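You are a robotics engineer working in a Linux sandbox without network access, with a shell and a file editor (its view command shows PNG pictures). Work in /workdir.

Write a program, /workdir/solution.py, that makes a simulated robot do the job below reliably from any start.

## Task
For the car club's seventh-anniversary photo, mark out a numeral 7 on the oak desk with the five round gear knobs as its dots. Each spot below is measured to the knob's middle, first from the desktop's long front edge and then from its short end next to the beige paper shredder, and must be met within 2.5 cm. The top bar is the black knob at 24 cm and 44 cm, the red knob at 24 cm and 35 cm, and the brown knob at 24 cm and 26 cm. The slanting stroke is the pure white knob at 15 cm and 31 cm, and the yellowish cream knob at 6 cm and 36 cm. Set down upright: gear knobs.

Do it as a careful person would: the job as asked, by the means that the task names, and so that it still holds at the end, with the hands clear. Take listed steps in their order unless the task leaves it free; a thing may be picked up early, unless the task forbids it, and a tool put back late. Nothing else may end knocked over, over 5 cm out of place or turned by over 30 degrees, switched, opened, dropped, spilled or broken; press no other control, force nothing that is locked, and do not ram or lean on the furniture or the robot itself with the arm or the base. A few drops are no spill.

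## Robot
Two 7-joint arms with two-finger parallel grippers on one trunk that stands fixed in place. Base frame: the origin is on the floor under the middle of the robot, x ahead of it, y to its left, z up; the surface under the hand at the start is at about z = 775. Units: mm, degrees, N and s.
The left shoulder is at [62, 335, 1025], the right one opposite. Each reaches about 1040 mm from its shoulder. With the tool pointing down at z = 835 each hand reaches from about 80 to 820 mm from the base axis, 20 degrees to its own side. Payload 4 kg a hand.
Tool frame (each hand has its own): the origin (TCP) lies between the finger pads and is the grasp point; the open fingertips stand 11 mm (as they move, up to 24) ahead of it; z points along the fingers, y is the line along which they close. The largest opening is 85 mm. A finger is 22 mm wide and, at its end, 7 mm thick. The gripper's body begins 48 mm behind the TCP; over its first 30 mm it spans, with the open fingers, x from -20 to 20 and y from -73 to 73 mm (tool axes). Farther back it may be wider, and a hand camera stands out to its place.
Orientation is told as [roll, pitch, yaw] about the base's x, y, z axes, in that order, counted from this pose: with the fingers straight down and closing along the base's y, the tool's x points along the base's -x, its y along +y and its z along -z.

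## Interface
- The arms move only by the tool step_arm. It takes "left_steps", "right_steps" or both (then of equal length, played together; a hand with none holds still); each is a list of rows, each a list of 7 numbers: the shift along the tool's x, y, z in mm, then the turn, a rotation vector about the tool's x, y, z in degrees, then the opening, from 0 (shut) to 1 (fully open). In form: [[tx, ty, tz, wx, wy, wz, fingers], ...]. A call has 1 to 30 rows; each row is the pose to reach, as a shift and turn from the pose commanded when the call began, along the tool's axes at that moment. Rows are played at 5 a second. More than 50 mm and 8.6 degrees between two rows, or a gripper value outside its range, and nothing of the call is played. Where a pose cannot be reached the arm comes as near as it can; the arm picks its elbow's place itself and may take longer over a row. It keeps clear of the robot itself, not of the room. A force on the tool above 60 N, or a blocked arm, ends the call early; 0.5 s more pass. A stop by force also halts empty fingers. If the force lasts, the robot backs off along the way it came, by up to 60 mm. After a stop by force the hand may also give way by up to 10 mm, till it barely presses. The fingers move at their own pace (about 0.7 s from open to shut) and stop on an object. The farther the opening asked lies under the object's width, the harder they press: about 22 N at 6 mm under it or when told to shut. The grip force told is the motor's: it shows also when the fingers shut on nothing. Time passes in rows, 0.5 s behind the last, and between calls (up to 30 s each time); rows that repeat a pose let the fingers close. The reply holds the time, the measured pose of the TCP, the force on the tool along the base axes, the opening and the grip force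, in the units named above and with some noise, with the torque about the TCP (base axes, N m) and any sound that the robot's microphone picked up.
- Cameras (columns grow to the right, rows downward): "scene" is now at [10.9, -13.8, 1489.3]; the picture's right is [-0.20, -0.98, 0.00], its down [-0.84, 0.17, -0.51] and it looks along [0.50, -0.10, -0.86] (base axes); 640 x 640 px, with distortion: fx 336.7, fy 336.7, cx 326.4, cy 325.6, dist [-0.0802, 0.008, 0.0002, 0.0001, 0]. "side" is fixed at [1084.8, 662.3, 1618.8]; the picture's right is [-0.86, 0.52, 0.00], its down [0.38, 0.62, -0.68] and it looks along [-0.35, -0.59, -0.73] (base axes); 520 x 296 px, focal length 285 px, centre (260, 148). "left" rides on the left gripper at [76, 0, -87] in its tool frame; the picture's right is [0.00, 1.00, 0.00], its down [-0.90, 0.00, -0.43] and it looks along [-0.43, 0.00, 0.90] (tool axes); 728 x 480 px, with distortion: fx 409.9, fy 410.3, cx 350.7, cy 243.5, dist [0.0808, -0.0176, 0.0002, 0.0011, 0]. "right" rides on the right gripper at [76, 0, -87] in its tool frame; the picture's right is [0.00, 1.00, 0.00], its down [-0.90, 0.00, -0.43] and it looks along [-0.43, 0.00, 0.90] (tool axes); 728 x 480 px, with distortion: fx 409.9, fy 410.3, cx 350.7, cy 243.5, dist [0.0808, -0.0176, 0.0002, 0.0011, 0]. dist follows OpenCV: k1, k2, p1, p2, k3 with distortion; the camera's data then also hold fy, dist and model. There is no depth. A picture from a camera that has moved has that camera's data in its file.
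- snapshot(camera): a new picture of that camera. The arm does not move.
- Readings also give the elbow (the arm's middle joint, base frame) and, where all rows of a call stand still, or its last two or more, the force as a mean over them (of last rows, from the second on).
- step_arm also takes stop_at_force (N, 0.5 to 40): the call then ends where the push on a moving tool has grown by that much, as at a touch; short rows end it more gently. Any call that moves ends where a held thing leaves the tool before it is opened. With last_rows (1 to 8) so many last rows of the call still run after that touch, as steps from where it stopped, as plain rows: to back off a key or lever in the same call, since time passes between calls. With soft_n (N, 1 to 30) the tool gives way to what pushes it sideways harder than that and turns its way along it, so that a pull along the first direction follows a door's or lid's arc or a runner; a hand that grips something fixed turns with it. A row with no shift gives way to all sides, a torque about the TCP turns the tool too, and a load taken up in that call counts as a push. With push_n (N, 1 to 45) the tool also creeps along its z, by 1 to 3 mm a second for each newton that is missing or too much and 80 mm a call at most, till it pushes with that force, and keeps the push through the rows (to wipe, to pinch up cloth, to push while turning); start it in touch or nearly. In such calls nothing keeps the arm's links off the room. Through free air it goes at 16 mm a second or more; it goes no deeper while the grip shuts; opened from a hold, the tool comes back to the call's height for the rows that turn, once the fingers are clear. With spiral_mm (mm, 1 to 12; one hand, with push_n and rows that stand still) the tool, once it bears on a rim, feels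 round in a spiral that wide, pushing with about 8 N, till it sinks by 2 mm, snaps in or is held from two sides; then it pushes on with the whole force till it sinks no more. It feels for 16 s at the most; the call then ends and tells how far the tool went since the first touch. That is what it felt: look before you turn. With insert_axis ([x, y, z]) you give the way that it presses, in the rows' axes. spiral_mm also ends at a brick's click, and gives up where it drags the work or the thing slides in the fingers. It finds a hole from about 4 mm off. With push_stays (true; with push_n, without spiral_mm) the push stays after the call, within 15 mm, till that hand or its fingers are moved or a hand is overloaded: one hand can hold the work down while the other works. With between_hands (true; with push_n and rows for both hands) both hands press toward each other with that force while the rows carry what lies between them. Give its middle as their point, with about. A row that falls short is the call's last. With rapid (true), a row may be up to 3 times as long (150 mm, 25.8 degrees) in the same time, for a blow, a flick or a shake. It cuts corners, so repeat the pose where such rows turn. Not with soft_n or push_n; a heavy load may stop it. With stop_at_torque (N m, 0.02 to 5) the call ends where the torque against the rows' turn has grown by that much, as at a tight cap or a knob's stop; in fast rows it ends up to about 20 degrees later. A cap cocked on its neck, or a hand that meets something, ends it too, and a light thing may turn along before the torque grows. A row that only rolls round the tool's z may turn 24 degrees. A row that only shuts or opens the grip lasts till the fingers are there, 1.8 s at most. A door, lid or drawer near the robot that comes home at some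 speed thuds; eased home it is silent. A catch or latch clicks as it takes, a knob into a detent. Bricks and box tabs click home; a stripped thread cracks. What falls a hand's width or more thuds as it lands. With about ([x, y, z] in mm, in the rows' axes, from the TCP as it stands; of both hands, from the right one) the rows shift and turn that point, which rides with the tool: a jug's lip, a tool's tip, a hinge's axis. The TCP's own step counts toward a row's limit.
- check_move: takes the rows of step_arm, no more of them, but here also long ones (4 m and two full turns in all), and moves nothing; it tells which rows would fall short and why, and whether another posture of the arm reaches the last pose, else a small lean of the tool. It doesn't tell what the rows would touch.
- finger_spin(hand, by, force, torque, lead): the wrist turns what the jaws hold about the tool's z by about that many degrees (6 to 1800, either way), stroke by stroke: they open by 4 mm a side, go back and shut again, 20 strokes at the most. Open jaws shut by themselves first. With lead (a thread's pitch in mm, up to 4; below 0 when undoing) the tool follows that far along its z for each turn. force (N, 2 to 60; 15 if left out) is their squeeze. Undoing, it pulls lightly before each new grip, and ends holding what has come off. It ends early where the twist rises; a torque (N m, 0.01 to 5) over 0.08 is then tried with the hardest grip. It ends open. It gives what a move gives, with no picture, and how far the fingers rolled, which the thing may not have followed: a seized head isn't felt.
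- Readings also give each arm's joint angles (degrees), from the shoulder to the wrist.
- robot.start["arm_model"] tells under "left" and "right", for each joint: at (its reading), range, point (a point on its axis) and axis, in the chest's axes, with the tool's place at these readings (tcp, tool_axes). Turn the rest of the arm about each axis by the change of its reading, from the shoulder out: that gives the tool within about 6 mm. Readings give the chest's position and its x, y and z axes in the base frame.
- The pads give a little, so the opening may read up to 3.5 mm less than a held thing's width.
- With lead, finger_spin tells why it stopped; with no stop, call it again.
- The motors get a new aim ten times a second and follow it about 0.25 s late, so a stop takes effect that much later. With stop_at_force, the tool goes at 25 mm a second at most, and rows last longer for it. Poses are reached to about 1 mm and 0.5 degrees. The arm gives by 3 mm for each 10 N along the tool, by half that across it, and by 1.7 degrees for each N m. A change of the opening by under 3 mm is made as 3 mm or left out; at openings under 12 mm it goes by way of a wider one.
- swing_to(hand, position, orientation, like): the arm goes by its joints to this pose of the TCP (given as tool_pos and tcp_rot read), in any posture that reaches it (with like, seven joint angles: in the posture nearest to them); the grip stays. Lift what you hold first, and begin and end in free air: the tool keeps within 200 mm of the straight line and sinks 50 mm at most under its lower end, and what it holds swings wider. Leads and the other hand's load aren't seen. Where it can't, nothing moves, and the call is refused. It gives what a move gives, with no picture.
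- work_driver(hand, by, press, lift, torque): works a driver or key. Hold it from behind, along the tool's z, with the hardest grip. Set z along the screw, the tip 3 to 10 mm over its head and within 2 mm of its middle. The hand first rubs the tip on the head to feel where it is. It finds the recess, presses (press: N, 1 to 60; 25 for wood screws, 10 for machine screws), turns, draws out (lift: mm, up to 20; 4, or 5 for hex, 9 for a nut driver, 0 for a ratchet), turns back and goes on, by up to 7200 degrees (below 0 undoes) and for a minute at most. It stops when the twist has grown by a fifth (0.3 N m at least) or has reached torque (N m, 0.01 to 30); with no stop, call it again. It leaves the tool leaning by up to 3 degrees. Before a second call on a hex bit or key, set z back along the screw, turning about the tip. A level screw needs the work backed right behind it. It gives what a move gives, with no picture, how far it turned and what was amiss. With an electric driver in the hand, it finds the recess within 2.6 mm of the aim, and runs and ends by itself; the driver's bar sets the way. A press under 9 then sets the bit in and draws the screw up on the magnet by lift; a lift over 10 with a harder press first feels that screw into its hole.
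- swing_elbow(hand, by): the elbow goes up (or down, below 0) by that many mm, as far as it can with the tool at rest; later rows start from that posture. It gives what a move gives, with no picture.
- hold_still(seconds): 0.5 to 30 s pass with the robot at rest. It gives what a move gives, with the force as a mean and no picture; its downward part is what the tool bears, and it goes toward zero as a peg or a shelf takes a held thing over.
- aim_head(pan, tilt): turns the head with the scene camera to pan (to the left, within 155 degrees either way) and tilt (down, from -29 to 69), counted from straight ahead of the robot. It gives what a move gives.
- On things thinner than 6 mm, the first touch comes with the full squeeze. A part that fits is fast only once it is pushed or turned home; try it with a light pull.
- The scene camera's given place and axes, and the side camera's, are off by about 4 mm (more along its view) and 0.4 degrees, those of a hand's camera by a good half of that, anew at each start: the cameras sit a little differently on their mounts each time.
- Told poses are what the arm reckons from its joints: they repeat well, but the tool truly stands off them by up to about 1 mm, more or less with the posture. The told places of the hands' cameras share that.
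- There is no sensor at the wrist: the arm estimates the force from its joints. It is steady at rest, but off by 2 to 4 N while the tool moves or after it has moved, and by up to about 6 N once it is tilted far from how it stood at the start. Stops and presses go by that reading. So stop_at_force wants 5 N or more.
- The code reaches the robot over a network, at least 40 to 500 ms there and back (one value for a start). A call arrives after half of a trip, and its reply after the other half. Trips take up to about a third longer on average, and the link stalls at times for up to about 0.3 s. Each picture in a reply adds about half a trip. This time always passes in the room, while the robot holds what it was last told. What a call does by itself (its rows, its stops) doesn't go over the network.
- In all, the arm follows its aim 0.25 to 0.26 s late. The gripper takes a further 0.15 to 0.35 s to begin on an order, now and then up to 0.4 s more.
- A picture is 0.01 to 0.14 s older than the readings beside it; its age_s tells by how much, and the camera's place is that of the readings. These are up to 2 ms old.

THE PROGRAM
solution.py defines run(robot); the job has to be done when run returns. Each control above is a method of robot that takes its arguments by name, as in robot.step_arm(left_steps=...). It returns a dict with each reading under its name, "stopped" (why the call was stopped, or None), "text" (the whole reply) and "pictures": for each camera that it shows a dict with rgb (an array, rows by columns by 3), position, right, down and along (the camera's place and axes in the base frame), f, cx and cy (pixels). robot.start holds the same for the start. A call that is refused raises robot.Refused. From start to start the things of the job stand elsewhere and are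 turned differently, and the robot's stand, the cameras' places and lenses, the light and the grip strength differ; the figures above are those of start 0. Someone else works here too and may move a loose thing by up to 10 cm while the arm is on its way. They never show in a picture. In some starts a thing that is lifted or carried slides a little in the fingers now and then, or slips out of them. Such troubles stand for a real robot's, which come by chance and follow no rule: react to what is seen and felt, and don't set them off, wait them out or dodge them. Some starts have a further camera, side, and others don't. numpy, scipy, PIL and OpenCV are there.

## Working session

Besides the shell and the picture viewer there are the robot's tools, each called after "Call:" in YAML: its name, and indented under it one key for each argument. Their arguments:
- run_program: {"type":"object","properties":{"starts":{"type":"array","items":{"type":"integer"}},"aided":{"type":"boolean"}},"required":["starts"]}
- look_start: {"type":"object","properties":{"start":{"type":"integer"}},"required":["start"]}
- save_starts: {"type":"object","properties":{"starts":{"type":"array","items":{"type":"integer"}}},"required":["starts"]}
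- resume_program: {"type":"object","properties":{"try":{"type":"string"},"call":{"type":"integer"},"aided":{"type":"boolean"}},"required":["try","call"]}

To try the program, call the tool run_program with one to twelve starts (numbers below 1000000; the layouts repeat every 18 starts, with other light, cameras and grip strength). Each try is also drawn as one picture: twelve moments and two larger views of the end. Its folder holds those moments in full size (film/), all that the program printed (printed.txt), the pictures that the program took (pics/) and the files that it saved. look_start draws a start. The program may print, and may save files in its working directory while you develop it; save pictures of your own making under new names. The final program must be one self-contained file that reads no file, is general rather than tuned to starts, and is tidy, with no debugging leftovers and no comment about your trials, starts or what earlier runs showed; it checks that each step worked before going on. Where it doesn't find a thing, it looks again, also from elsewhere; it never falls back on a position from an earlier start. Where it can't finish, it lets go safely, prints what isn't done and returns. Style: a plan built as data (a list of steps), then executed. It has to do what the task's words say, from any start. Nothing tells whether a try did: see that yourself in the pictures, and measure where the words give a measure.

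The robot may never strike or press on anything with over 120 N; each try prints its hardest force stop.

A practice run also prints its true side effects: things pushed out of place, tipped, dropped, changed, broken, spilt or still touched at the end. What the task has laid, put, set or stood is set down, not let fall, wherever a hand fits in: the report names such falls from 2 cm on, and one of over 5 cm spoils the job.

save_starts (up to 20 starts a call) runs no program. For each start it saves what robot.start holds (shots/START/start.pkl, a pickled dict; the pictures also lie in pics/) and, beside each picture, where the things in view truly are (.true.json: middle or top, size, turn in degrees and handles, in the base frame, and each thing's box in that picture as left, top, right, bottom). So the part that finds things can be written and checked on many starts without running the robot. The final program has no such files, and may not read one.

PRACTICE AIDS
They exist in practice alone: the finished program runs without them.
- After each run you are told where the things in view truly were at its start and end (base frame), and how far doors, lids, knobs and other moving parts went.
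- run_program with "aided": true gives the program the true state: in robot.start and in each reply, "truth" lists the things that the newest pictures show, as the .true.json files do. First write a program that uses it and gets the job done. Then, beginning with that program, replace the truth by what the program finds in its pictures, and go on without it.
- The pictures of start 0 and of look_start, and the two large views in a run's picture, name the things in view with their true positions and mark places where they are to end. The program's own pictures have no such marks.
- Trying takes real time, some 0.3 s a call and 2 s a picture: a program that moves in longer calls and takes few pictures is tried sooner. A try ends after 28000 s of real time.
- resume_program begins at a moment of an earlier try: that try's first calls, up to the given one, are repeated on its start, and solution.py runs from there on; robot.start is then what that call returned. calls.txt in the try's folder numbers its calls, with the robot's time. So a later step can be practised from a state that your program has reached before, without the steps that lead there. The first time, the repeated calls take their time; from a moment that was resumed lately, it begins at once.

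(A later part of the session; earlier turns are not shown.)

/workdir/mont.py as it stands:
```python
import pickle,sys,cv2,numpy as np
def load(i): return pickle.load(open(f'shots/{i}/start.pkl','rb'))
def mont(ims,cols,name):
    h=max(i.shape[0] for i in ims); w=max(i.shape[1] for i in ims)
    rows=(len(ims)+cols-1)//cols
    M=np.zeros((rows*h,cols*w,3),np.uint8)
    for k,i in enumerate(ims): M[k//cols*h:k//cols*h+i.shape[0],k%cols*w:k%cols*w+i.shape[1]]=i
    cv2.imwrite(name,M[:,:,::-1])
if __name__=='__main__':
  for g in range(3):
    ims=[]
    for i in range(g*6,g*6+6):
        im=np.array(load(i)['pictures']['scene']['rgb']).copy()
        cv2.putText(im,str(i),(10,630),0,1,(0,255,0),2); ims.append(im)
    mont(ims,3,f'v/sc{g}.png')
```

View /workdir/v/h.png

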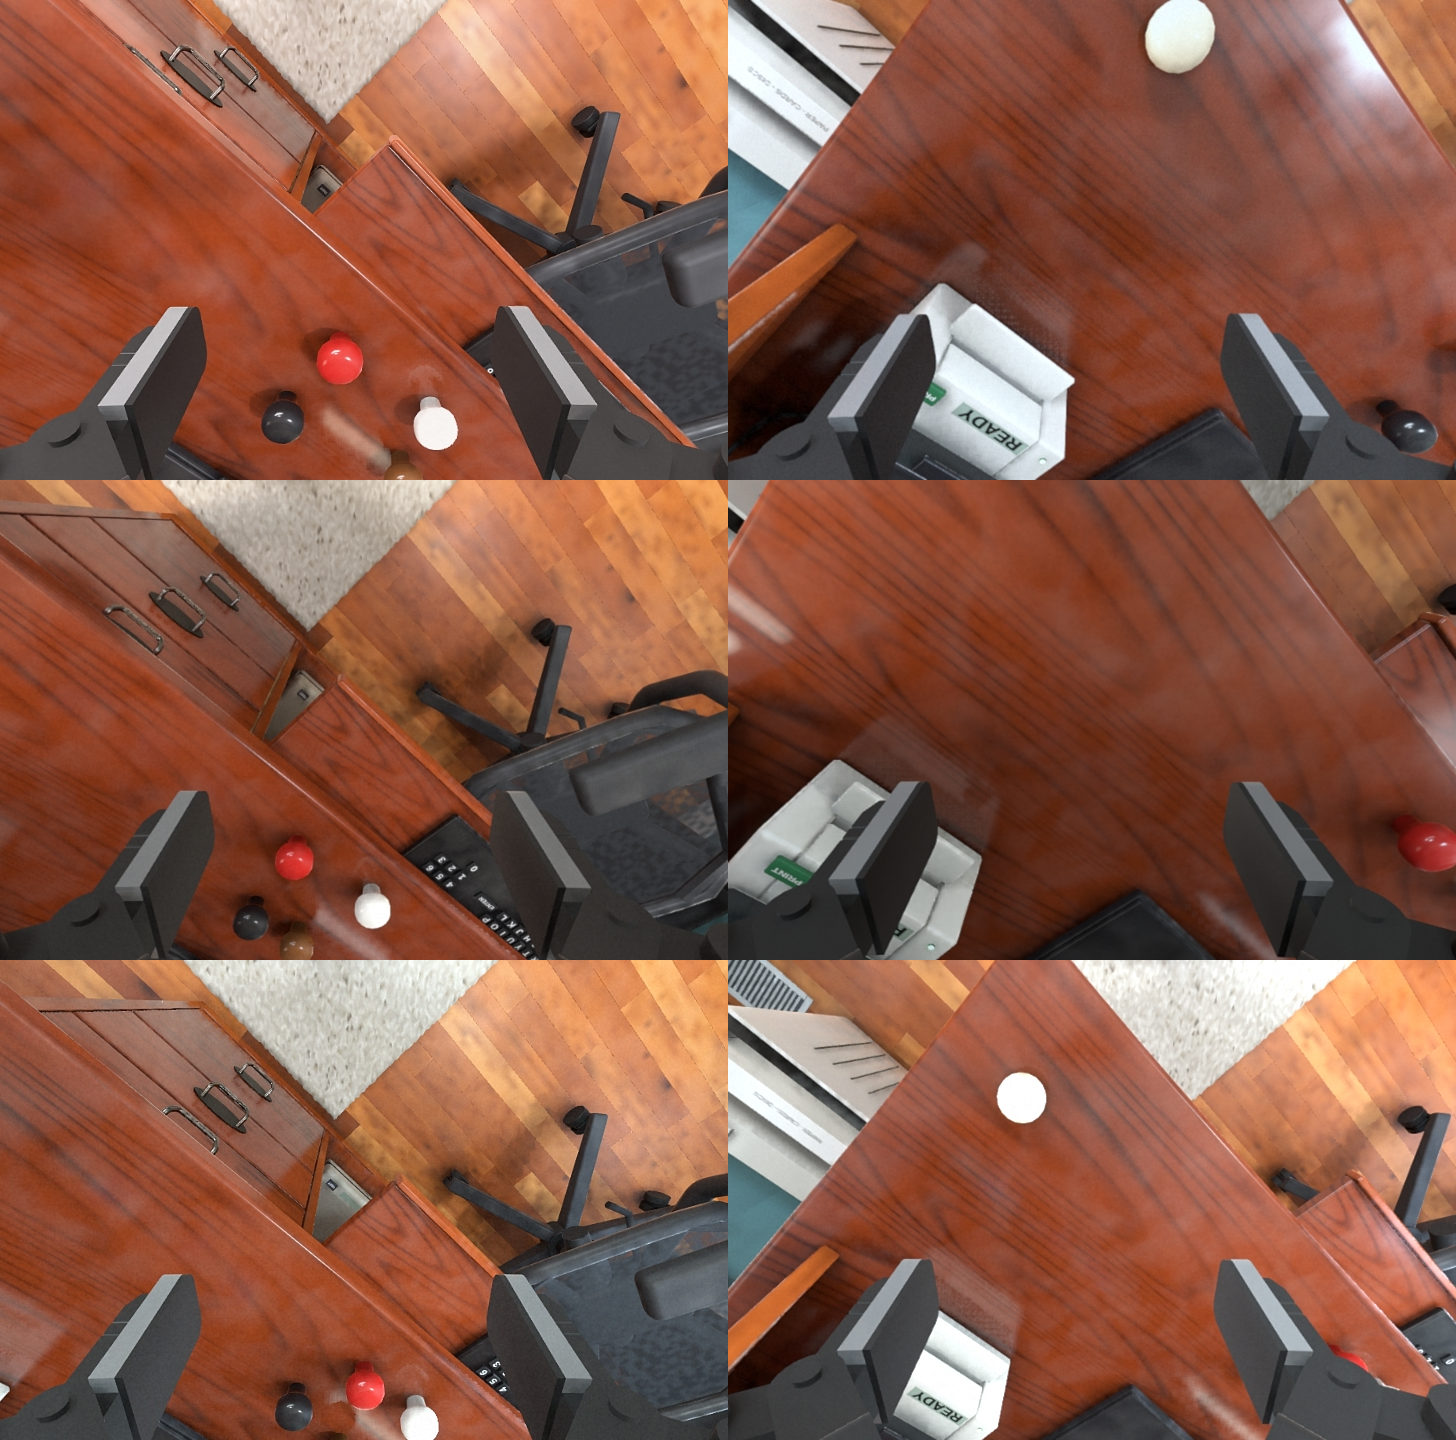

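View /workdir/v/k.png

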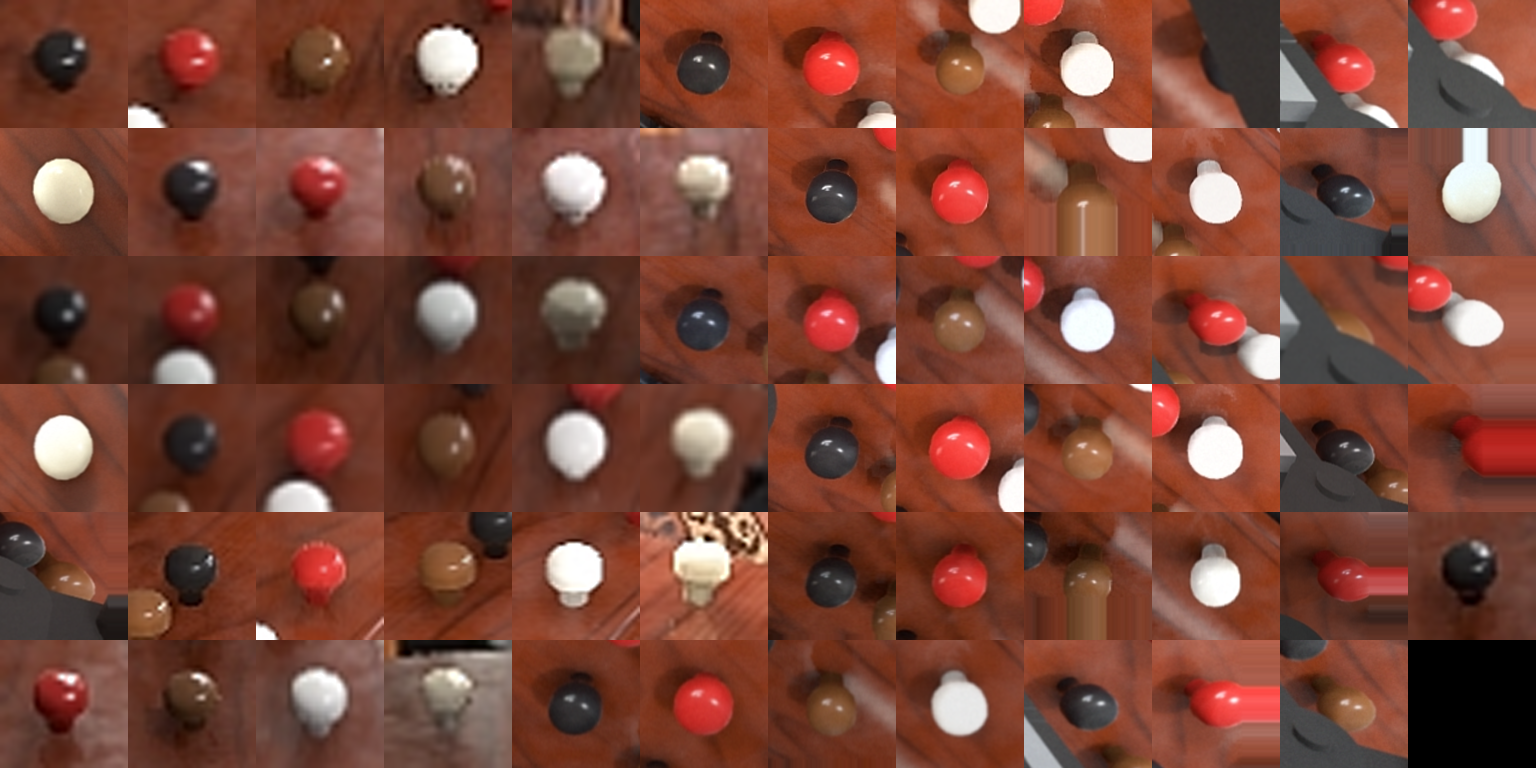

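```bash
cd /workdir; cat > lib0.py <<'E'
import numpy as np, cv2, time
from scipy.spatial.transform import Rotation as Rot
R0=np.diag([-1.,1,-1])
def pose(r,h): return np.array(r[h+'_tool_pos'],float), Rot.from_euler('xyz',r[h+'_tcp_rot'],degrees=True).as_matrix()@R0
def att(az,lean): return Rot.from_euler('ZY',[az,180-lean],degrees=True).as_matrix()@np.diag([-1.,-1,1])
class B:
    def __init__(s,robot): s.r=robot; s.last=robot.start; s.g={'left':1,'right':1}
    def go(s,h,way,mm=35,deg=8,g=None,hold=0,**kw):
        p0,Ra=pose(s.last,h); p,R=p0,Ra; rows=[]
        if g is not None: s.g[h]=g
        for q,Q in way:
            q=np.array(q,float); Q=R if Q is None else Q
            w=Rot.from_matrix(R.T@Q).as_rotvec()
            n=int(max(1,np.ceil(np.linalg.norm(q-p)/mm),np.ceil(np.degrees(np.linalg.norm(w))/deg)))
            for k in range(1,n+1):
                rows.append([*(Ra.T@(p+(q-p)*k/n-p0)),*Rot.from_matrix(Ra.T@R@Rot.from_rotvec(w*k/n).as_matrix()).as_rotvec(degrees=True),s.g[h]])
            p,R=q,Q
        rows+=[rows[-1]]*hold
        assert len(rows)<=30,len(rows)
        s.last=s.r.step_arm(**{h+'_steps':[[float(x) for x in r] for r in rows]},**kw)
        l=s.last
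        print('t',l['t'],h,'want',np.round(p,1),'got',l[h+'_tool_pos'],l[h+'_tcp_rot'],'F',l[h+'_wrist_force'],'w',l[h+'_gripper_width'],l[h+'_grasp_force'],'J',l[h+'_joint angles'],'E',l[h+'_elbow'],l['stopped'],list(l['pictures']))
        return l
E
cat lib0.py > solution.py; cat >> solution.py <<'E'
def run(robot):
    b=B(robot)
    T=robot.start['truth']; print(T if isinstance(T,dict) else T[:2])
    things=T['things'] if isinstance(T,dict) else T
    K=[np.array(t['centre']) for t in things if t['name']=='gear knob']; print(K)
    top=[np.array(t['top']) for t in things if t['name']=='oak desk'][0]
    S=np.array([1,1,0])/2**.5; D=np.array([1,-1,0])/2**.5; C=top-550*S-140*D
    Z=np.array([0,0,1.])
    b.go('right',[([390,-260,1100],att(-90,0)),([330,-280,1080],att(0,20))])
    print(b.last['text']); print(b.last.keys())
    robot.snapshot(camera='right')
    b.go('right',[([250,-560,1080],att(-50,0))])
    b.go('left',[([450,200,1100],att(100,0))]) if 0 else None
    b.go('left',[([450,200,1100],att(-100,0)),([430,400,1080],att(0,0))])
    robot.aim_head(pan=-3,tilt=50)
    robot.snapshot(camera='scene')
    k=K[0].copy(); k[2]=806
    R=att(-26,30)
    b.go('left',[(k+Z*200,R)]); robot.snapshot(camera='left')
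    b.go('left',[(k+Z*70,R)]); robot.snapshot(camera='left');robot.snapshot(camera='side');robot.snapshot(camera='scene')
    b.go('left',[(k-R[:,2]*50,R),(k-R[:,2]*3,R)],mm=15,g=.75); robot.snapshot(camera='left')
    b.go('left',[(k-R[:,2]*3,R)],g=.4,hold=4); robot.snapshot(camera='left')
    b.go('left',[(k-R[:,2]*3+Z*30,R)],mm=10); robot.snapshot(camera='left')
    g=C+440*S+240*D+Z*31
    R=att(-37,30)
    b.go('left',[(g-R[:,2]*3+Z*30,R)],mm=20); robot.snapshot(camera='left')
    b.go('left',[(g-R[:,2]*3-Z*4,R)],mm=3,stop_at_force=6); print(b.last['text'])
    p,_=pose(b.last,'left')
    b.go('left',[(p,R)],g=.75,hold=4); robot.snapshot(camera='left')
    b.go('left',[(g-R[:,2]*50,R),(g+Z*100,R)],mm=15); r=robot.snapshot(camera='left'); print(r['truth'])
    b.go('left',[([430,400,1080],att(0,0))])
    c=K[-1].copy()
    c=min(K,key=lambda k:k[0]).copy(); c[2]=806
    b.go('right',[(c+Z*200,att(0,0))]); robot.snapshot(camera='right')
    b.go('right',[(g-170*S*0+np.array([-110,-30,60]),att(-165,-25))]); r=robot.snapshot(camera='right'); print(r['truth'])
    b.go('right',[(g+np.array([-60,-16,25]),att(-165,-45))]); r=robot.snapshot(camera='right'); print(r['truth']);robot.snapshot(camera='side');robot.snapshot(camera='scene')
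E
```

```text
(no output)
```

```bash
cd /workdir; python3 -c "
import pickle
for i in (0,1):
    s=pickle.load(open(f'shots/{i}/start.pkl','rb'))
    for h in ('left','right'): print(h,s['arm_model'][h]['axis'][6],s['arm_model'][h]['at'])
"
```

```text
left [0.0005, 0.0, -1.0] [16.55, 20.85, -21.72, 73.27, 7.59, 87.25, 142.68]
right [0.0001, 0.0005, 1.0] [125.94, -29.56, 76.62, 93.23, 28.76, 93.75, 130.81]
left [0.0004, 0.0009, -1.0] [-7.46, 28.68, -40.69, 79.47, 18.66, 78.62, 146.6]
right [-0.0017, -0.0006, 1.0] [-22.05, 32.72, -61.99, 82.26, 28.84, 81.96, 139.99]
```

```bash
cd /workdir; sed -i 's/\[390,-260,1100\],att(-90,0)/[390,-260,1100],att(90,0)/; s/\[(g-170\*S\*0+np.array(\[-110,-30,60\]),att(-165,-25))\]/[(c+Z*200,att(80,0)),(g+np.array([-110,20,60]),att(170,-25))]/; s/\[-60,-16,25\]),att(-165,-45)/[-60,10,45]),att(170,-45)/' solution.py; tail -5 solution.py
```

```text
    c=K[-1].copy()
    c=min(K,key=lambda k:k[0]).copy(); c[2]=806
    b.go('right',[(c+Z*200,att(0,0))]); robot.snapshot(camera='right')
    b.go('right',[(c+Z*200,att(80,0)),(g+np.array([-110,20,60]),att(170,-25))]); r=robot.snapshot(camera='right'); print(r['truth'])
    b.go('right',[(g+np.array([-60,10,45]),att(170,-45))]); r=robot.snapshot(camera='right'); print(r['truth']);robot.snapshot(camera='side');robot.snapshot(camera='scene')
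```

Call:
run_program:
  starts: [0]
  aided: true

```text
start 0: the program ran to its end; ended at 56 s after 34 calls; force stops 0; side effects: none; picture: runs/002_start0/film.png
truly, at the start (base frame, mm): gear knob middle [764.0, -14.0, 799.0], turned -45.0 degrees; oak desk top [700.0, 7.0, 775.0], turned -135.0 degrees; gear knob middle [696.0, 89.0, 799.0], turned -166.0 degrees; gear knob middle [845.0, 101.0, 799.0], turned -39.0 degrees; gear knob middle [771.0, 130.0, 799.0], turned 11.0 degrees; gear knob middle [341.0, -298.0, 799.0], turned 59.0 degrees; label printer print key middle [625.0, -440.0, 877.0], slid to -0.0 (shut 0.0, open 3.0); CD case middle [669.0, -510.0, 1207.0], turned -135.0 degrees; CD case middle [661.0, -518.0, 1207.0], turned -135.0 degrees; CD case middle [654.0, -526.0, 1207.0], turned -135.0 degrees; CD case middle [677.0, -503.0, 1207.0], turned -135.0 degrees; CD case middle [638.0, -541.0, 1207.0], turned -135.0 degrees; CD case middle [632.0, -550.0, 1207.0], turned -135.0 degrees; CD case middle [649.0, -537.0, 1207.0], turned -135.0 degrees; CD case middle [701.0, -480.0, 1207.0], turned -135.0 degrees; CD case middle [614.0, -564.0, 1207.0], turned -135.0 degrees
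truly, at the end (base frame, mm): gear knob middle [694.0, -142.0, 799.0], turned -56.0 degrees; oak desk top [700.0, 7.0, 775.0], turned -135.0 degrees; gear knob middle [696.0, 89.0, 799.0], turned -166.0 degrees; gear knob middle [845.0, 101.0, 799.0], turned -39.0 degrees; gear knob middle [771.0, 130.0, 799.0], turned 11.0 degrees; gear knob middle [341.0, -298.0, 799.0], turned 59.0 degrees; top desk drawer middle [586.0, -285.0, 619.0], slid to 0.0 (shut 0.0, open 450.0); label printer print key middle [625.0, -440.0, 877.0], slid to -0.0 (shut 0.0, open 3.0); laptop lid middle [947.0, -147.0, 793.0], turned to -0.0 degrees (shut 0.0, open 100.0); laptop middle [948.0, -148.0, 782.0], turned -139.0 degrees; label printer middle [702.0, -447.0, 825.0], turned -135.0 degrees; label printer lid middle [733.0, -478.0, 893.0], turned to -0.0 degrees (shut 0.0, open 80.0); middle desk drawer middle [587.0, -285.0, 464.0], slid to 0.0 (shut 0.0, open 450.0)
truly, parts that move: label printer print key slides from 0 (shut) to 3 (open) mm: -0 at the start, -0 to -0 on the way, -0 at the end; laptop lid turns from 0 (shut) to 100 (open) degrees: -0 at the start, -0 to -0 on the way, -0 at the end; computer power key slides from 0 (shut) to 3 (open) mm: -0 at the start, -0 to -0 on the way, -0 at the end; keyboard tray slides from 0 (shut) to 200 (open) mm: 170 at the start, 170 to 170 on the way, 170 at the end; top desk drawer slides from 0 (shut) to 450 (open) mm: 0 at the start, 0 to 0 on the way, 0 at the end; keyboard enter key slides from 0 (shut) to 3 (open) mm: -0 at the start, -0 to -0 on the way, -0 at the end; label printer lid turns from 0 (shut) to 80 (open) degrees: -0 at the start, -0 to -0 on the way, -0 at the end; middle desk drawer slides from 0 (shut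) to 450 (open) mm: 0 at the start, 0 to 0 on the way, 0 at the end
': -0.0, 'shut_open': [0.0, 80.0]}, {'name': 'middle desk drawer', 'centre': [587.0, -285.0, 464.0], 'handles': [[424.0, -120.0, 475.0]], 'moves': 'slides', 'axis': [-0.71, 0.71, 0.0], 'now': 0.0, 'shut_open': [0.0, 450.0]}]
t 55.2 right want [ 632.9 -131.5  851. ] got [632.9, -131.6, 850.8] [0.2, -44.9, -10.4] F [-0.9, -1.5, -0.1] w 85.0 0.0 J [175.4, -56.5, 123.0, 111.3, 112.4, 68.1, 56.5] E [407.8, -342.1, 1262.0] None []
[{'name': 'gear knob', 'centre': [694.0, -142.0, 799.0], 'size': [44.0, 44.0, 48.0], 'yaw': -56.0, 'tilt': 0, 'foot_top_z': [775.0, 823.0]}, {'name': 'oak desk', 'top': [700.0, 7.0, 775.0], 'size': [960.0, 220.0], 'yaw': -135.0}, {'name': 'gear knob', 'centre': [696.0, 89.0, 799.0], 'size': [44.0, 44.0, 48.0], 'yaw': -166.0, 'tilt': 0, 'foot_top_z': [775.0, 823.0]}, {'name': 'gear knob', 'centre': [845.0, 101.0, 799.0], 'size': [44.0, 44.0, 48.0], 'yaw': -39.0, 'tilt': 0, 'foot_top_z': [775.0, 823.0]}, {'name': 'gear knob', 'centre': [771.0, 130.0, 799.0], 'size': [44.0, 44.0, 48.0], 'yaw': 11.0, 'tilt': 0, 'foot_top_z': [775.0, 823.0]}, {'name': 'gear knob', 'centre': [341.0, -298.0, 799.0], 'size': [44.0, 44.0, 48.0], 'yaw': 59.0, 'tilt': 0, 'foot_top_z': [775.0, 823.0]}, {'name': 'top desk drawer', 'centre': [586.0, -285.0, 619.0], 'handles': [[424.0, -120.0, 642.0]], 'moves': 'slides', 'axis': [-0.71, 0.71, 0.0], 'now': 0.0, 'shut_open': [0.0, 450.0]}, {'name': 'label printer print key', 'centre': [625.0, -440.0, 877.0], 'handles': [[625.0, -440.0, 880.0]], 'moves': 'slides', 'axis': [0.0, 0.0, -1.0], 'now': -0.0, 'shut_open': [0.0, 3.0]}, {'name': 'laptop lid', 'centre': [947.0, -147.0, 793.0], 'handles': [[866.0, -55.0, 793.0]], 'moves': 'turns', 'axis': [0.75, 0.66, 0.0], 'pivot':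 [1023.0, -235.0, 797.0], 'now': -0.0, 'shut_open': [0.0, 100.0]}, {'name': 'laptop', 'centre': [948.0, -148.0, 782.0], 'size': [330.0, 230.0, 14.0], 'yaw': -139.0, 'tilt': 0, 'foot_top_z': [775.0, 789.0]}, {'name': 'label printer', 'centre': [702.0, -447.0, 825.0], 'size': [170.0, 225.0, 100.0], 'yaw': -135.0, 'tilt': 0, 'foot_top_z': [775.0, 875.0]}, {'name': 'label printer lid', 'centre': [733.0, -478.0, 893.0], 'handles': [[680.0, -425.0, 906.0]], 'moves': 'turns', 'axis': [0.71, 0.71, 0.0], 'pivot': [780.0, -525.0, 910.0], 'now': -0.0, 'shut_open': [0.0, 80.0]}, {'name': 'middle desk drawer', 'centre': [587.0, -285.0, 464.0], 'handles': [[424.0, -120.0, 475.0]], 'moves': 'slides', 'axis': [-0.71, 0.71, 0.0], 'now': 0.0, 'shut_open': [0.0, 450.0]}]
```

```bash
cd /workdir; R=runs/002_start0; ls $R $R/pics; cut -c1-260 $R/printed.txt; cut -c1-150 $R/calls.txt | head -12
```

```text
runs/002_start0:
calls.txt
film
film.png
pics
printed.txt
solution.py

runs/002_start0/pics:
000_left.json
000_left.png
000_right.json
000_right.png
000_scene.json
000_scene.png
000_side.json
000_side.png
003_right.json
003_right.png
008_scene.json
008_scene.png
010_left.json
010_left.png
013_left.json
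013_left.png
014_side.json
014_side.png
015_scene.json
015_scene.png
017_left.json
017_left.png
019_left.json
019_left.png
022_left.json
022_left.png
024_left.json
024_left.png
028_left.json
028_left.png
030_left.json
030_left.png
035_right.json
035_right.png
038_right.json
038_right.png
040_right.json
040_right.png
041_side.json
041_side.png
042_scene.json
042_scene.png
[{'name': 'gear knob', 'centre': [764.0, -14.0, 799.0], 'size': [44.0, 44.0, 48.0], 'yaw': -45.0, 'tilt': 0, 'foot_top_z': [775.0, 823.0]}, {'name': 'oak desk', 'top': [700.0, 7.0, 775.0], 'size': [960.0, 220.0], 'yaw': -135.0}]
[array([764., -14., 799.]), array([696.,  89., 799.]), array([845., 101., 799.]), array([771., 130., 799.]), array([ 341., -298.,  799.])]
t 5.5 right want [ 330. -280. 1080.] got [330.0, -280.1, 1079.6] [0.1, 20.0, 179.8] F [1.8, -2.2, -1.1] w 85.0 0.1 J [104.5, 41.3, 147.0, 119.7, -35.7, 82.4, 47.0] E [7.0, -54.0, 1339.1] None []
t: 5.5
left_tool_pos: [448.9, 97.8, 1095.3]
left_tcp_rot: [0.0, 0.0, 0.0]
left_wrist_force: [-1.8, -0.8, 2.2]
left_wrist_torque: [0.2, -0.2, 0.12]
left_gripper_width: 85.0
left_grasp_force: 0.1
left_joint angles: [16.5, 20.8, -21.7, 73.3, 7.6, 87.2, 142.7]
left_elbow: [202.9, 294.1, 1418.9]
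right_tool_pos: [330.0, -280.1, 1079.6]
right_tcp_rot: [0.1, 20.0, 179.8]
right_wrist_force: [1.8, -2.2, -1.1]
right_wrist_torque: [0.18, 0.33, 0.15]
right_gripper_width: 85.0
right_grasp_force: 0.1
right_joint angles: [104.5, 41.3, 147.0, 119.7, -35.7, 82.4, 47.0]
right_elbow: [7.0, -54.0, 1339.1]
right joints allow a turn about the tool's z of: [250.0, -10.0]
chest position: [0.3, 0.0, 1024.9]
chest axes: [[1.0, 0.0, -0.0001], [0.0, 1.0, 0.0001], [0.0001, -0.0001, 1.0]]
head pan, tilt: [-11.7, 59.1]
dict_keys(['stopped', 'text', 't', 'left_tool_pos', 'left_tcp_rot', 'left_wrist_force', 'left_wrist_torque', 'left_gripper_width', 'left_grasp_force', 'left_joint angles', 'left_elbow', 'right_tool_pos', 'right_tcp_rot', 'right_wrist_force', 'right_wrist_torqu
t 9.1 right want [ 250. -560. 1080.] got [251.5, -559.7, 1080.1] [0.0, 0.2, 130.3] F [2.2, -0.7, -1.8] w 85.0 0.1 J [67.3, 5.7, 127.0, 103.1, -4.7, 80.2, 10.9] E [93.2, -292.9, 1443.0] None []
t 14.6 left want [ 430.  400. 1080.] got [430.4, 400.6, 1079.7] [0.2, 0.1, 179.9] F [-2.3, -1.4, -1.2] w 85.0 0.1 J [0.6, 8.9, 14.2, 90.6, -2.5, 80.7, 13.9] E [127.0, 335.1, 1439.9] None []
t 20.1 left want [ 764.  -14. 1006.] got [764.4, -13.9, 1004.7] [-0.2, 29.8, 154.0] F [-2.1, 0.7, -0.2] w 85.0 0.1 J [27.4, 48.8, 3.9, 46.3, -3.6, 55.2, 1.6] E [344.0, 189.1, 1301.0] None []
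t 21.9 left want [764. -14. 876.] got [764.1, -14.3, 875.9] [-0.1, 30.1, 154.0] F [-1.0, -0.2, -1.0] w 85.0 0.0 J [27.3, 54.1, 2.9, 59.8, -3.8, 36.1, 2.2] E [365.8, 178.0, 1271.1] None []
t 24.9 left want [762.7 -13.3 808.6] got [762.7, -12.6, 808.3] [-0.1, 29.9, 154.0] F [-1.9, -0.9, -1.4] w 64.4 0.1 J [27.0, 58.9, 2.4, 62.9, -3.8, 28.4, 2.5] E [383.1, 171.1, 1242.0] None []
t 26.9 left want [762.7 -13.3 808.6] got [762.6, -14.0, 809.4] [-0.1, 30.0, 154.0] F [-1.5, -0.9, 0.3] w 43.8 17.0 J [27.1, 58.8, 2.5, 62.9, -3.8, 28.4, 2.4] E [383.1, 171.1, 1242.0] None []
t 28.5 left want [762.7 -13.3 838.6] got [762.9, -12.6, 837.2] [0.5, 30.1, 154.3] F [-2.4, 1.0, -1.6] w 43.8 17.4 J [26.6, 56.6, 2.1, 62.2, -3.9, 31.2, 2.7] E [376.0, 177.0, 1256.2] None []
t 31.1 left want [ 691.7 -140.6  838.6] got [691.0, -140.1, 838.5] [-0.2, 29.9, 143.0] F [-1.6, 0.4, -0.5] w 43.8 17.7 J [37.1, 57.2, 1.1, 60.4, -1.7, 32.5, 1.5] E [346.1, 120.8, 1252.9] None []
t 34.5 left want [ 691.7 -140.6  804.6] got [692.3, -141.6, 809.0] [-0.1, 30.1, 142.9] F [-3.0, 1.6, 2.9] w 43.8 18.0 J [36.9, 59.7, 0.9, 61.0, -1.8, 29.2, 1.7] E [354.2, 116.1, 1236.9] None []
t: 34.5
left_tool_pos: [692.3, -141.6, 809.0]
left_tcp_rot: [-0.1, 30.1, 142.9]
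left_wrist_force: [-3.0, 1.6, 2.9]
left_wrist_torque: [-0.11, -0.3, 0.31]
left_gripper_width: 43.8
left_grasp_force: 18.0
left_joint angles: [36.9, 59.7, 0.9, 61.0, -1.8, 29.2, 1.7]
left_elbow: [354.2, 116.1, 1236.9]
right_tool_pos: [251.4, -559.7, 1080.1]
right_tcp_rot: [0.0, 0.2, 130.3]
right_wrist_force: [2.4, -0.6, 0.1]
right_wrist_torque: [0.08, 0.26, -0.08]
right_gripper_width: 85.0
right_grasp_force: 0.0
right_joint angles: [67.2, 5.7, 126.9, 103.1, -4.7, 80.2, 10.9]
right_elbow: [93.0, -293.0, 1442.8]
left joints allow a turn about the tool's z of: [210.0, -210.0]
chest position: [0.1, 0.0, 1024.9]
chest axes: [[1.0, 0.0, 0.0001], [0.0, 1.0, 0.0], [-0.0001, 0.0, 1.0]]
head pan, tilt: [-2.9, 49.9]
t 36.7 left want [ 692.3 -141.6  809. ] got [691.4, -141.7, 805.1] [0.0, 30.2, 143.0] F [-1.8, 0.2, -0.4] w 64.4 0.1 J [37.0, 59.9, 0.9, 61.4, -1.8, 28.6, 1.6] E [354.1, 115.0, 1235.9] None []
t 39.5 left want [ 692.9 -141.5  906. ] got [693.0, -141.1, 906.6] [0.3, 29.8, 143.1] F [0.1, -1.0, -1.2] w 64.4 0.1 J [36.6, 53.3, 0.6, 55.3, -1.6, 41.6, 1.5] E [334.1, 133.0, 1275.9] None []
[{'name': 'gear knob', 'centre': [694.0, -142.0, 799.0], 'size': [44.0, 44.0, 48.0], 'yaw': -56.0, 'tilt': 0, 'foot_top_z': [775.0, 823.0]}, {'name': 'oak desk', 'top': [700.0, 7.0, 775.0], 'size': [960.0, 220.0], 'yaw': -135.0}, {'name': 'gear knob', 'centre'
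t 44.2 left want [ 430.  400. 1080.] got [432.1, 400.6, 1081.3] [0.0, 0.2, 179.9] F [-0.9, -1.1, 1.0] w 64.4 0.1 J [1.1, 9.0, 14.5, 90.3, -2.3, 80.9, 13.7] E [127.9, 333.9, 1439.9] None []
t 47.5 right want [ 341. -298. 1006.] got [340.7, -298.5, 1006.6] [-0.3, -0.1, 180.0] F [1.6, -2.5, 0.4] w 85.0 0.0 J [89.5, 23.1, 110.1, 116.5, -22.9, 73.3, 29.2] E [74.9, -159.8, 1410.2] None []
t 53.5 right want [ 582.9 -121.5  866. ] got [583.1, -121.9, 865.5] [-0.2, -25.1, -9.9] F [0.1, -0.8, -0.8] w 85.0 0.0 J [174.3, -46.6, 125.1, 102.7, 76.3, 55.0, 84.0] E [362.0, -345.1, 1318.1] None []
[{'name': 'gear knob', 'centre': [694.0, -142.0, 799.0], 'size': [44.0, 44.0, 48.0], 'yaw': -56.0, 'tilt': 0, 'foot_top_z': [775.0, 823.0]}, {'name': 'oak desk', 'top': [700.0, 7.0, 775.0], 'size': [960.0, 220.0], 'yaw': -135.0}, {'name': 'gear knob', 'centre'
t 55.2 right want [ 632.9 -131.5  851. ] got [632.9, -131.6, 850.8] [0.2, -44.9, -10.4] F [-0.9, -1.5, -0.1] w 85.0 0.0 J [175.4, -56.5, 123.0, 111.3, 112.4, 68.1, 56.5] E [407.8, -342.1, 1262.0] None []
[{'name': 'gear knob', 'centre': [694.0, -142.0, 799.0], 'size': [44.0, 44.0, 48.0], 'yaw': -56.0, 'tilt': 0, 'foot_top_z': [775.0, 823.0]}, {'name': 'oak desk', 'top': [700.0, 7.0, 775.0], 'size': [960.0, 220.0], 'yaw': -135.0}, {'name': 'gear knob', 'centre'
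1 5.5 s step_arm
2 5.7 s snapshot
3 9.1 s step_arm
4 14.6 s step_arm
5 15.9 s aim_head
6 16.1 s snapshot
7 20.1 s step_arm
8 20.3 s snapshot
9 21.9 s step_arm
10 22.1 s snapshot
11 22.4 s snapshot
12 22.7 s snapshot
```

View /workdir/runs/002_start0/film.png

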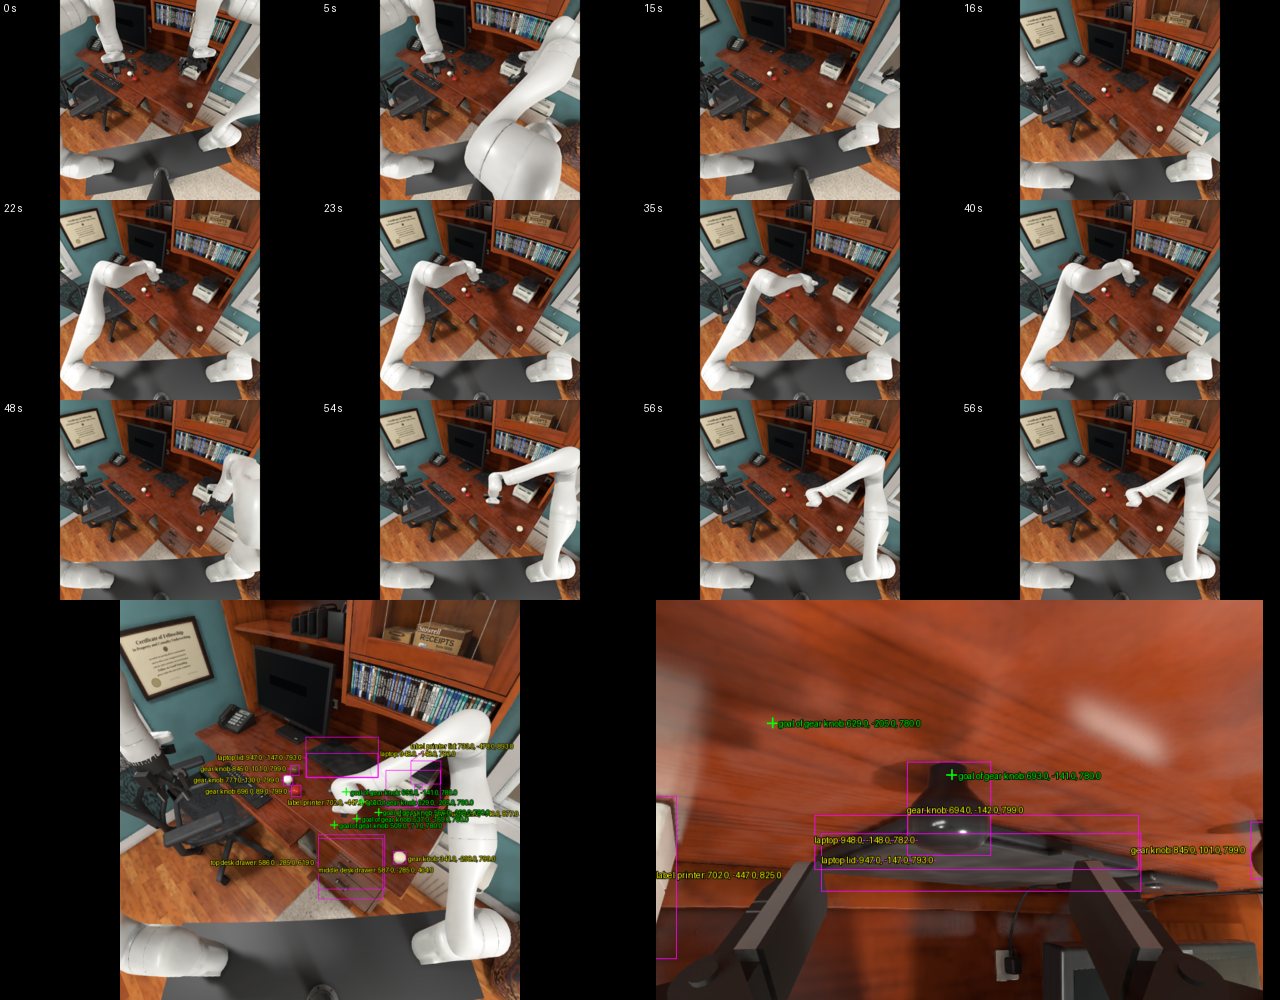

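```bash
cd /workdir; python3 -c "
from mont import *
R='runs/002_start0/pics/'
ims=[cv2.resize(cv2.imread(R+n+'.png')[:,:,::-1],None,fx=.7,fy=.7,interpolation=cv2.INTER_AREA) for n in '003_right 010_left 013_left 017_left 022_left 030_left 035_right 038_right'.split()]
a=cv2.imread(R+'040_right.png')[180:330,240:465,::-1]; a=(255*(a/255.)**.6).astype('uint8')
ims.append(cv2.resize(a,(510,336),interpolation=cv2.INTER_CUBIC))
mont(ims,3,'v/h.png')"
```

```text
(no output)
```

View /workdir/v/h.png

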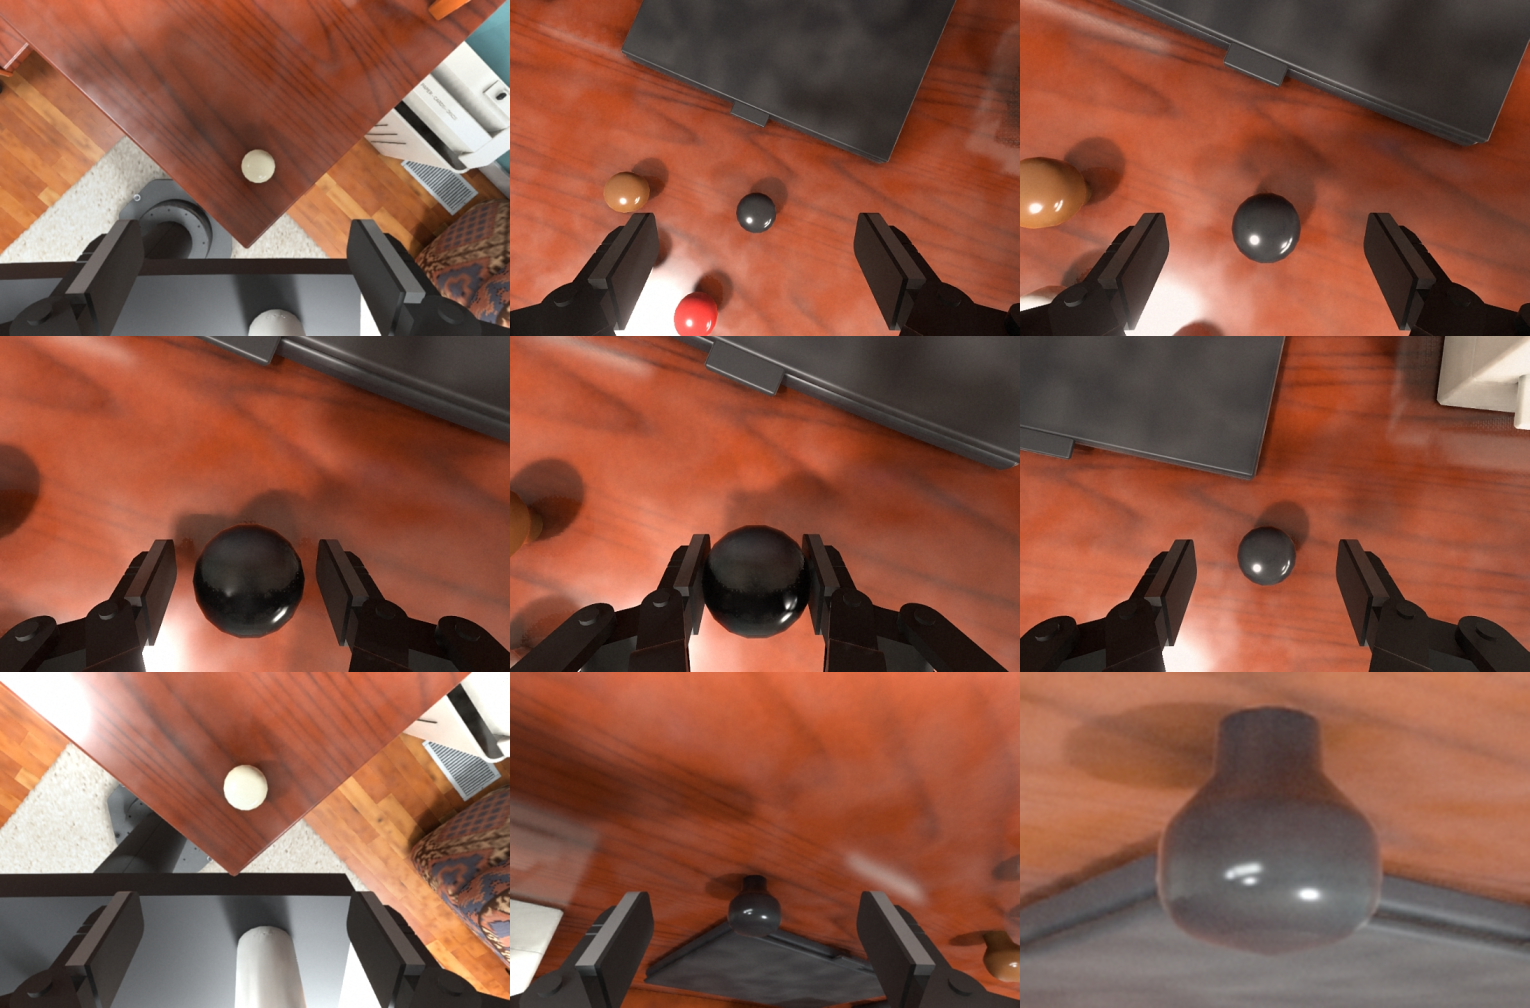

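```bash
cd /workdir; cat > lib1.py <<'E'
import numpy as np, cv2, time, pickle
from scipy.spatial.transform import Rotation as Rot
R0=np.diag([-1.,1,-1]); Z=np.array([0,0,1.]); SH=np.array([62,335,1025.])
def pose(r,h): return np.array(r[h+'_tool_pos'],float), Rot.from_euler('xyz',r[h+'_tcp_rot'],degrees=True).as_matrix()@R0
def att(az,lean): return Rot.from_euler('ZY',[az,180-lean],degrees=True).as_matrix()@np.diag([-1.,-1,1])
def azi(p): return np.degrees(np.arctan2(p[1]-SH[1],p[0]-SH[0]))
class B:
    def __init__(s,robot):
        s.r=robot; s.last=robot.start; s.g={'left':1,'right':1}; s.cmd={h:pose(s.last,h) for h in s.g}; s.n=0
    def snap(s,cam,tag):
        r=s.r.snapshot(camera=cam); p=dict(r['pictures'][cam]); p['rgb']=cv2.imencode('.png',np.asarray(p['rgb']))[1]
        K=[t for t in r.get('truth',[]) if t['name']=='gear knob']
        pickle.dump(dict(pic=p,truth=r.get('truth'),pose=pose(r,'left'),w=r['left_gripper_width']),open(f'{s.n:02d}_{cam}_{tag}.pkl','wb')); s.n+=1
        return K
    def go(s,h,way,mm=35,deg=8,g=None,hold=0,tag='',**kw):
        p0,Ra=s.cmd[h]; p,R=p0,Ra; rows=[]
        if g is not None: s.g[h]=g
        for q,Q in way or [(p0,Ra)]:
            q=np.array(q,float); Q=R if Q is None else Q
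            w=Rot.from_matrix(R.T@Q).as_rotvec()
            n=int(max(1,np.ceil(np.linalg.norm(q-p)/mm),np.ceil(np.degrees(np.linalg.norm(w))/deg)))
            for k in range(1,n+1): rows.append((p+(q-p)*k/n,R@Rot.from_rotvec(w*k/n).as_matrix()))
            p,R=q,Q
        rows+=[rows[-1]]*hold
        for i in range(0,len(rows),30):
            p0,Ra=s.cmd[h]
            l=s.last=s.r.step_arm(**{h+'_steps':[[float(x) for x in (*(Ra.T@(q-p0)),*Rot.from_matrix(Ra.T@Q).as_rotvec(degrees=True),s.g[h])] for q,Q in rows[i:i+30]]},**kw)
            s.cmd[h]=pose(l,h) if l['stopped'] else rows[i:i+30][-1]
            extra=[x for x in l['text'].split('\n') if not x.startswith(('t:','left_','right_','chest','head','left joints','right joints'))]
            if tag or extra or l['stopped']: print(' ',tag,'t',l['t'],'err',np.round(np.array(l[h+'_tool_pos'])-p,1),'z',l[h+'_tool_pos'][2],'F',l[h+'_wrist_force'],'w',l[h+'_gripper_width'],l[h+'_grasp_force'],l['stopped'],extra)
            if l['stopped']: break
        return l
def short(K): return [(t['centre'],t['tilt']) for t in K]
def near(K,p): return min(K,key=lambda t:np.linalg.norm(np.array(t['centre'])[:2]-p[:2]))
def begin(robot):
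    b=B(robot)
    top=[np.array(t['top']) for t in robot.start['truth'] if t['name']=='oak desk'][0]
    S=np.array([1,1,0])/2**.5; D=np.array([1,-1,0])/2**.5; C=top-550*S-140*D
    b.go('right',[([300,-590,1080],att(135,0))],tag='parkR'); print(b.last['right_joint angles'],b.last['right_elbow'])
    b.go('left',[([450,250,1100],att(-90,0)),([430,400,1080],att(0,0))],tag='parkL')
    robot.aim_head(pan=-3,tilt=52)
    return b,C,S,D
E
cat lib1.py > solution.py; cat >> solution.py <<'E'
def run(robot):
    b,C,S,D=begin(robot)
    K=b.snap('scene','survey'); print(short(K))
    for s,d in ((250,100),(100,130)):
        p=C+s*S+d*D+Z*215
        b.go('left',[(p,att(azi(p),28))],tag='desk'); b.snap('left','desk')
    for t,name,(gd,gs) in zip(K,'black red brown white cream'.split(),((240,440),(240,350),(240,260),(150,310),(60,360))):
        k=np.array(t['centre']); k[2]=806; print(name,k)
        for _ in range(3):
            lean=30
            while np.linalg.norm(k+Z*90-att(azi(k),lean)[:,2]*310-SH)>715: lean+=2
            R=att(azi(k),lean)
            b.go('left',[(k+Z*90,R)],g=1); t=near(b.snap('left','hover_'+name),k)
            k2=np.array(t['centre']); k2[2]=806; mv=np.linalg.norm(k2-k); k=k2
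            if mv<10: break
            print('  MOVED',mv,k)
        o=-R[:,2]*3
        b.go('left',[(k+o+Z*45,R),(k+o,R)],mm=15,g=.72)
        b.go('left',None,g=0,hold=4,tag='shut lean %d'%lean); print('   ',short([near(b.snap('left','grip_'+name),k)]))
        g=C+gs*S+gd*D+Z*31; R2=att(azi(g),lean); o2=-R2[:,2]*3
        via=[]
        if name=='red': via=[C+400*S+160*D+Z*31]
        if name=='brown': via=[C+640*S+190*D+Z*31,C+470*S+165*D+Z*31,C+300*S+165*D+Z*31]
        l=b.go('left',[(k+o+Z*30,R)],mm=10)
        if not l['stopped']: l=b.go('left',[(v+o+Z*30,att(azi(v),lean)) for v in via]+[(g+o2+Z*30,R2)],mm=20,tag='carry')
        p=pose(l,'left')[0]
        t=near(b.snap('left','held_'+name),p); print('    held',np.round(t['centre']-p,1),t['tilt'])
        if not l['stopped']:
            b.go('left',[(g+o2-Z*8,R2)],mm=3,stop_at_force=5,tag='down')
            b.go('left',None,g=.72,hold=4,tag='open')
        p,R=b.cmd['left']
        b.go('left',[(p+Z*90,R)],mm=15,g=.72); t=near(b.snap('left','after_'+name),p); print('    after',np.round(t['centre']-g,1),t['tilt'])
        b.snap('scene','mid')
    b.go('left',[([430,400,1080],att(0,0))])
    print(short(b.snap('scene','end')))
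E
cp solution.py exp2.py
```

```text
(no output)
```

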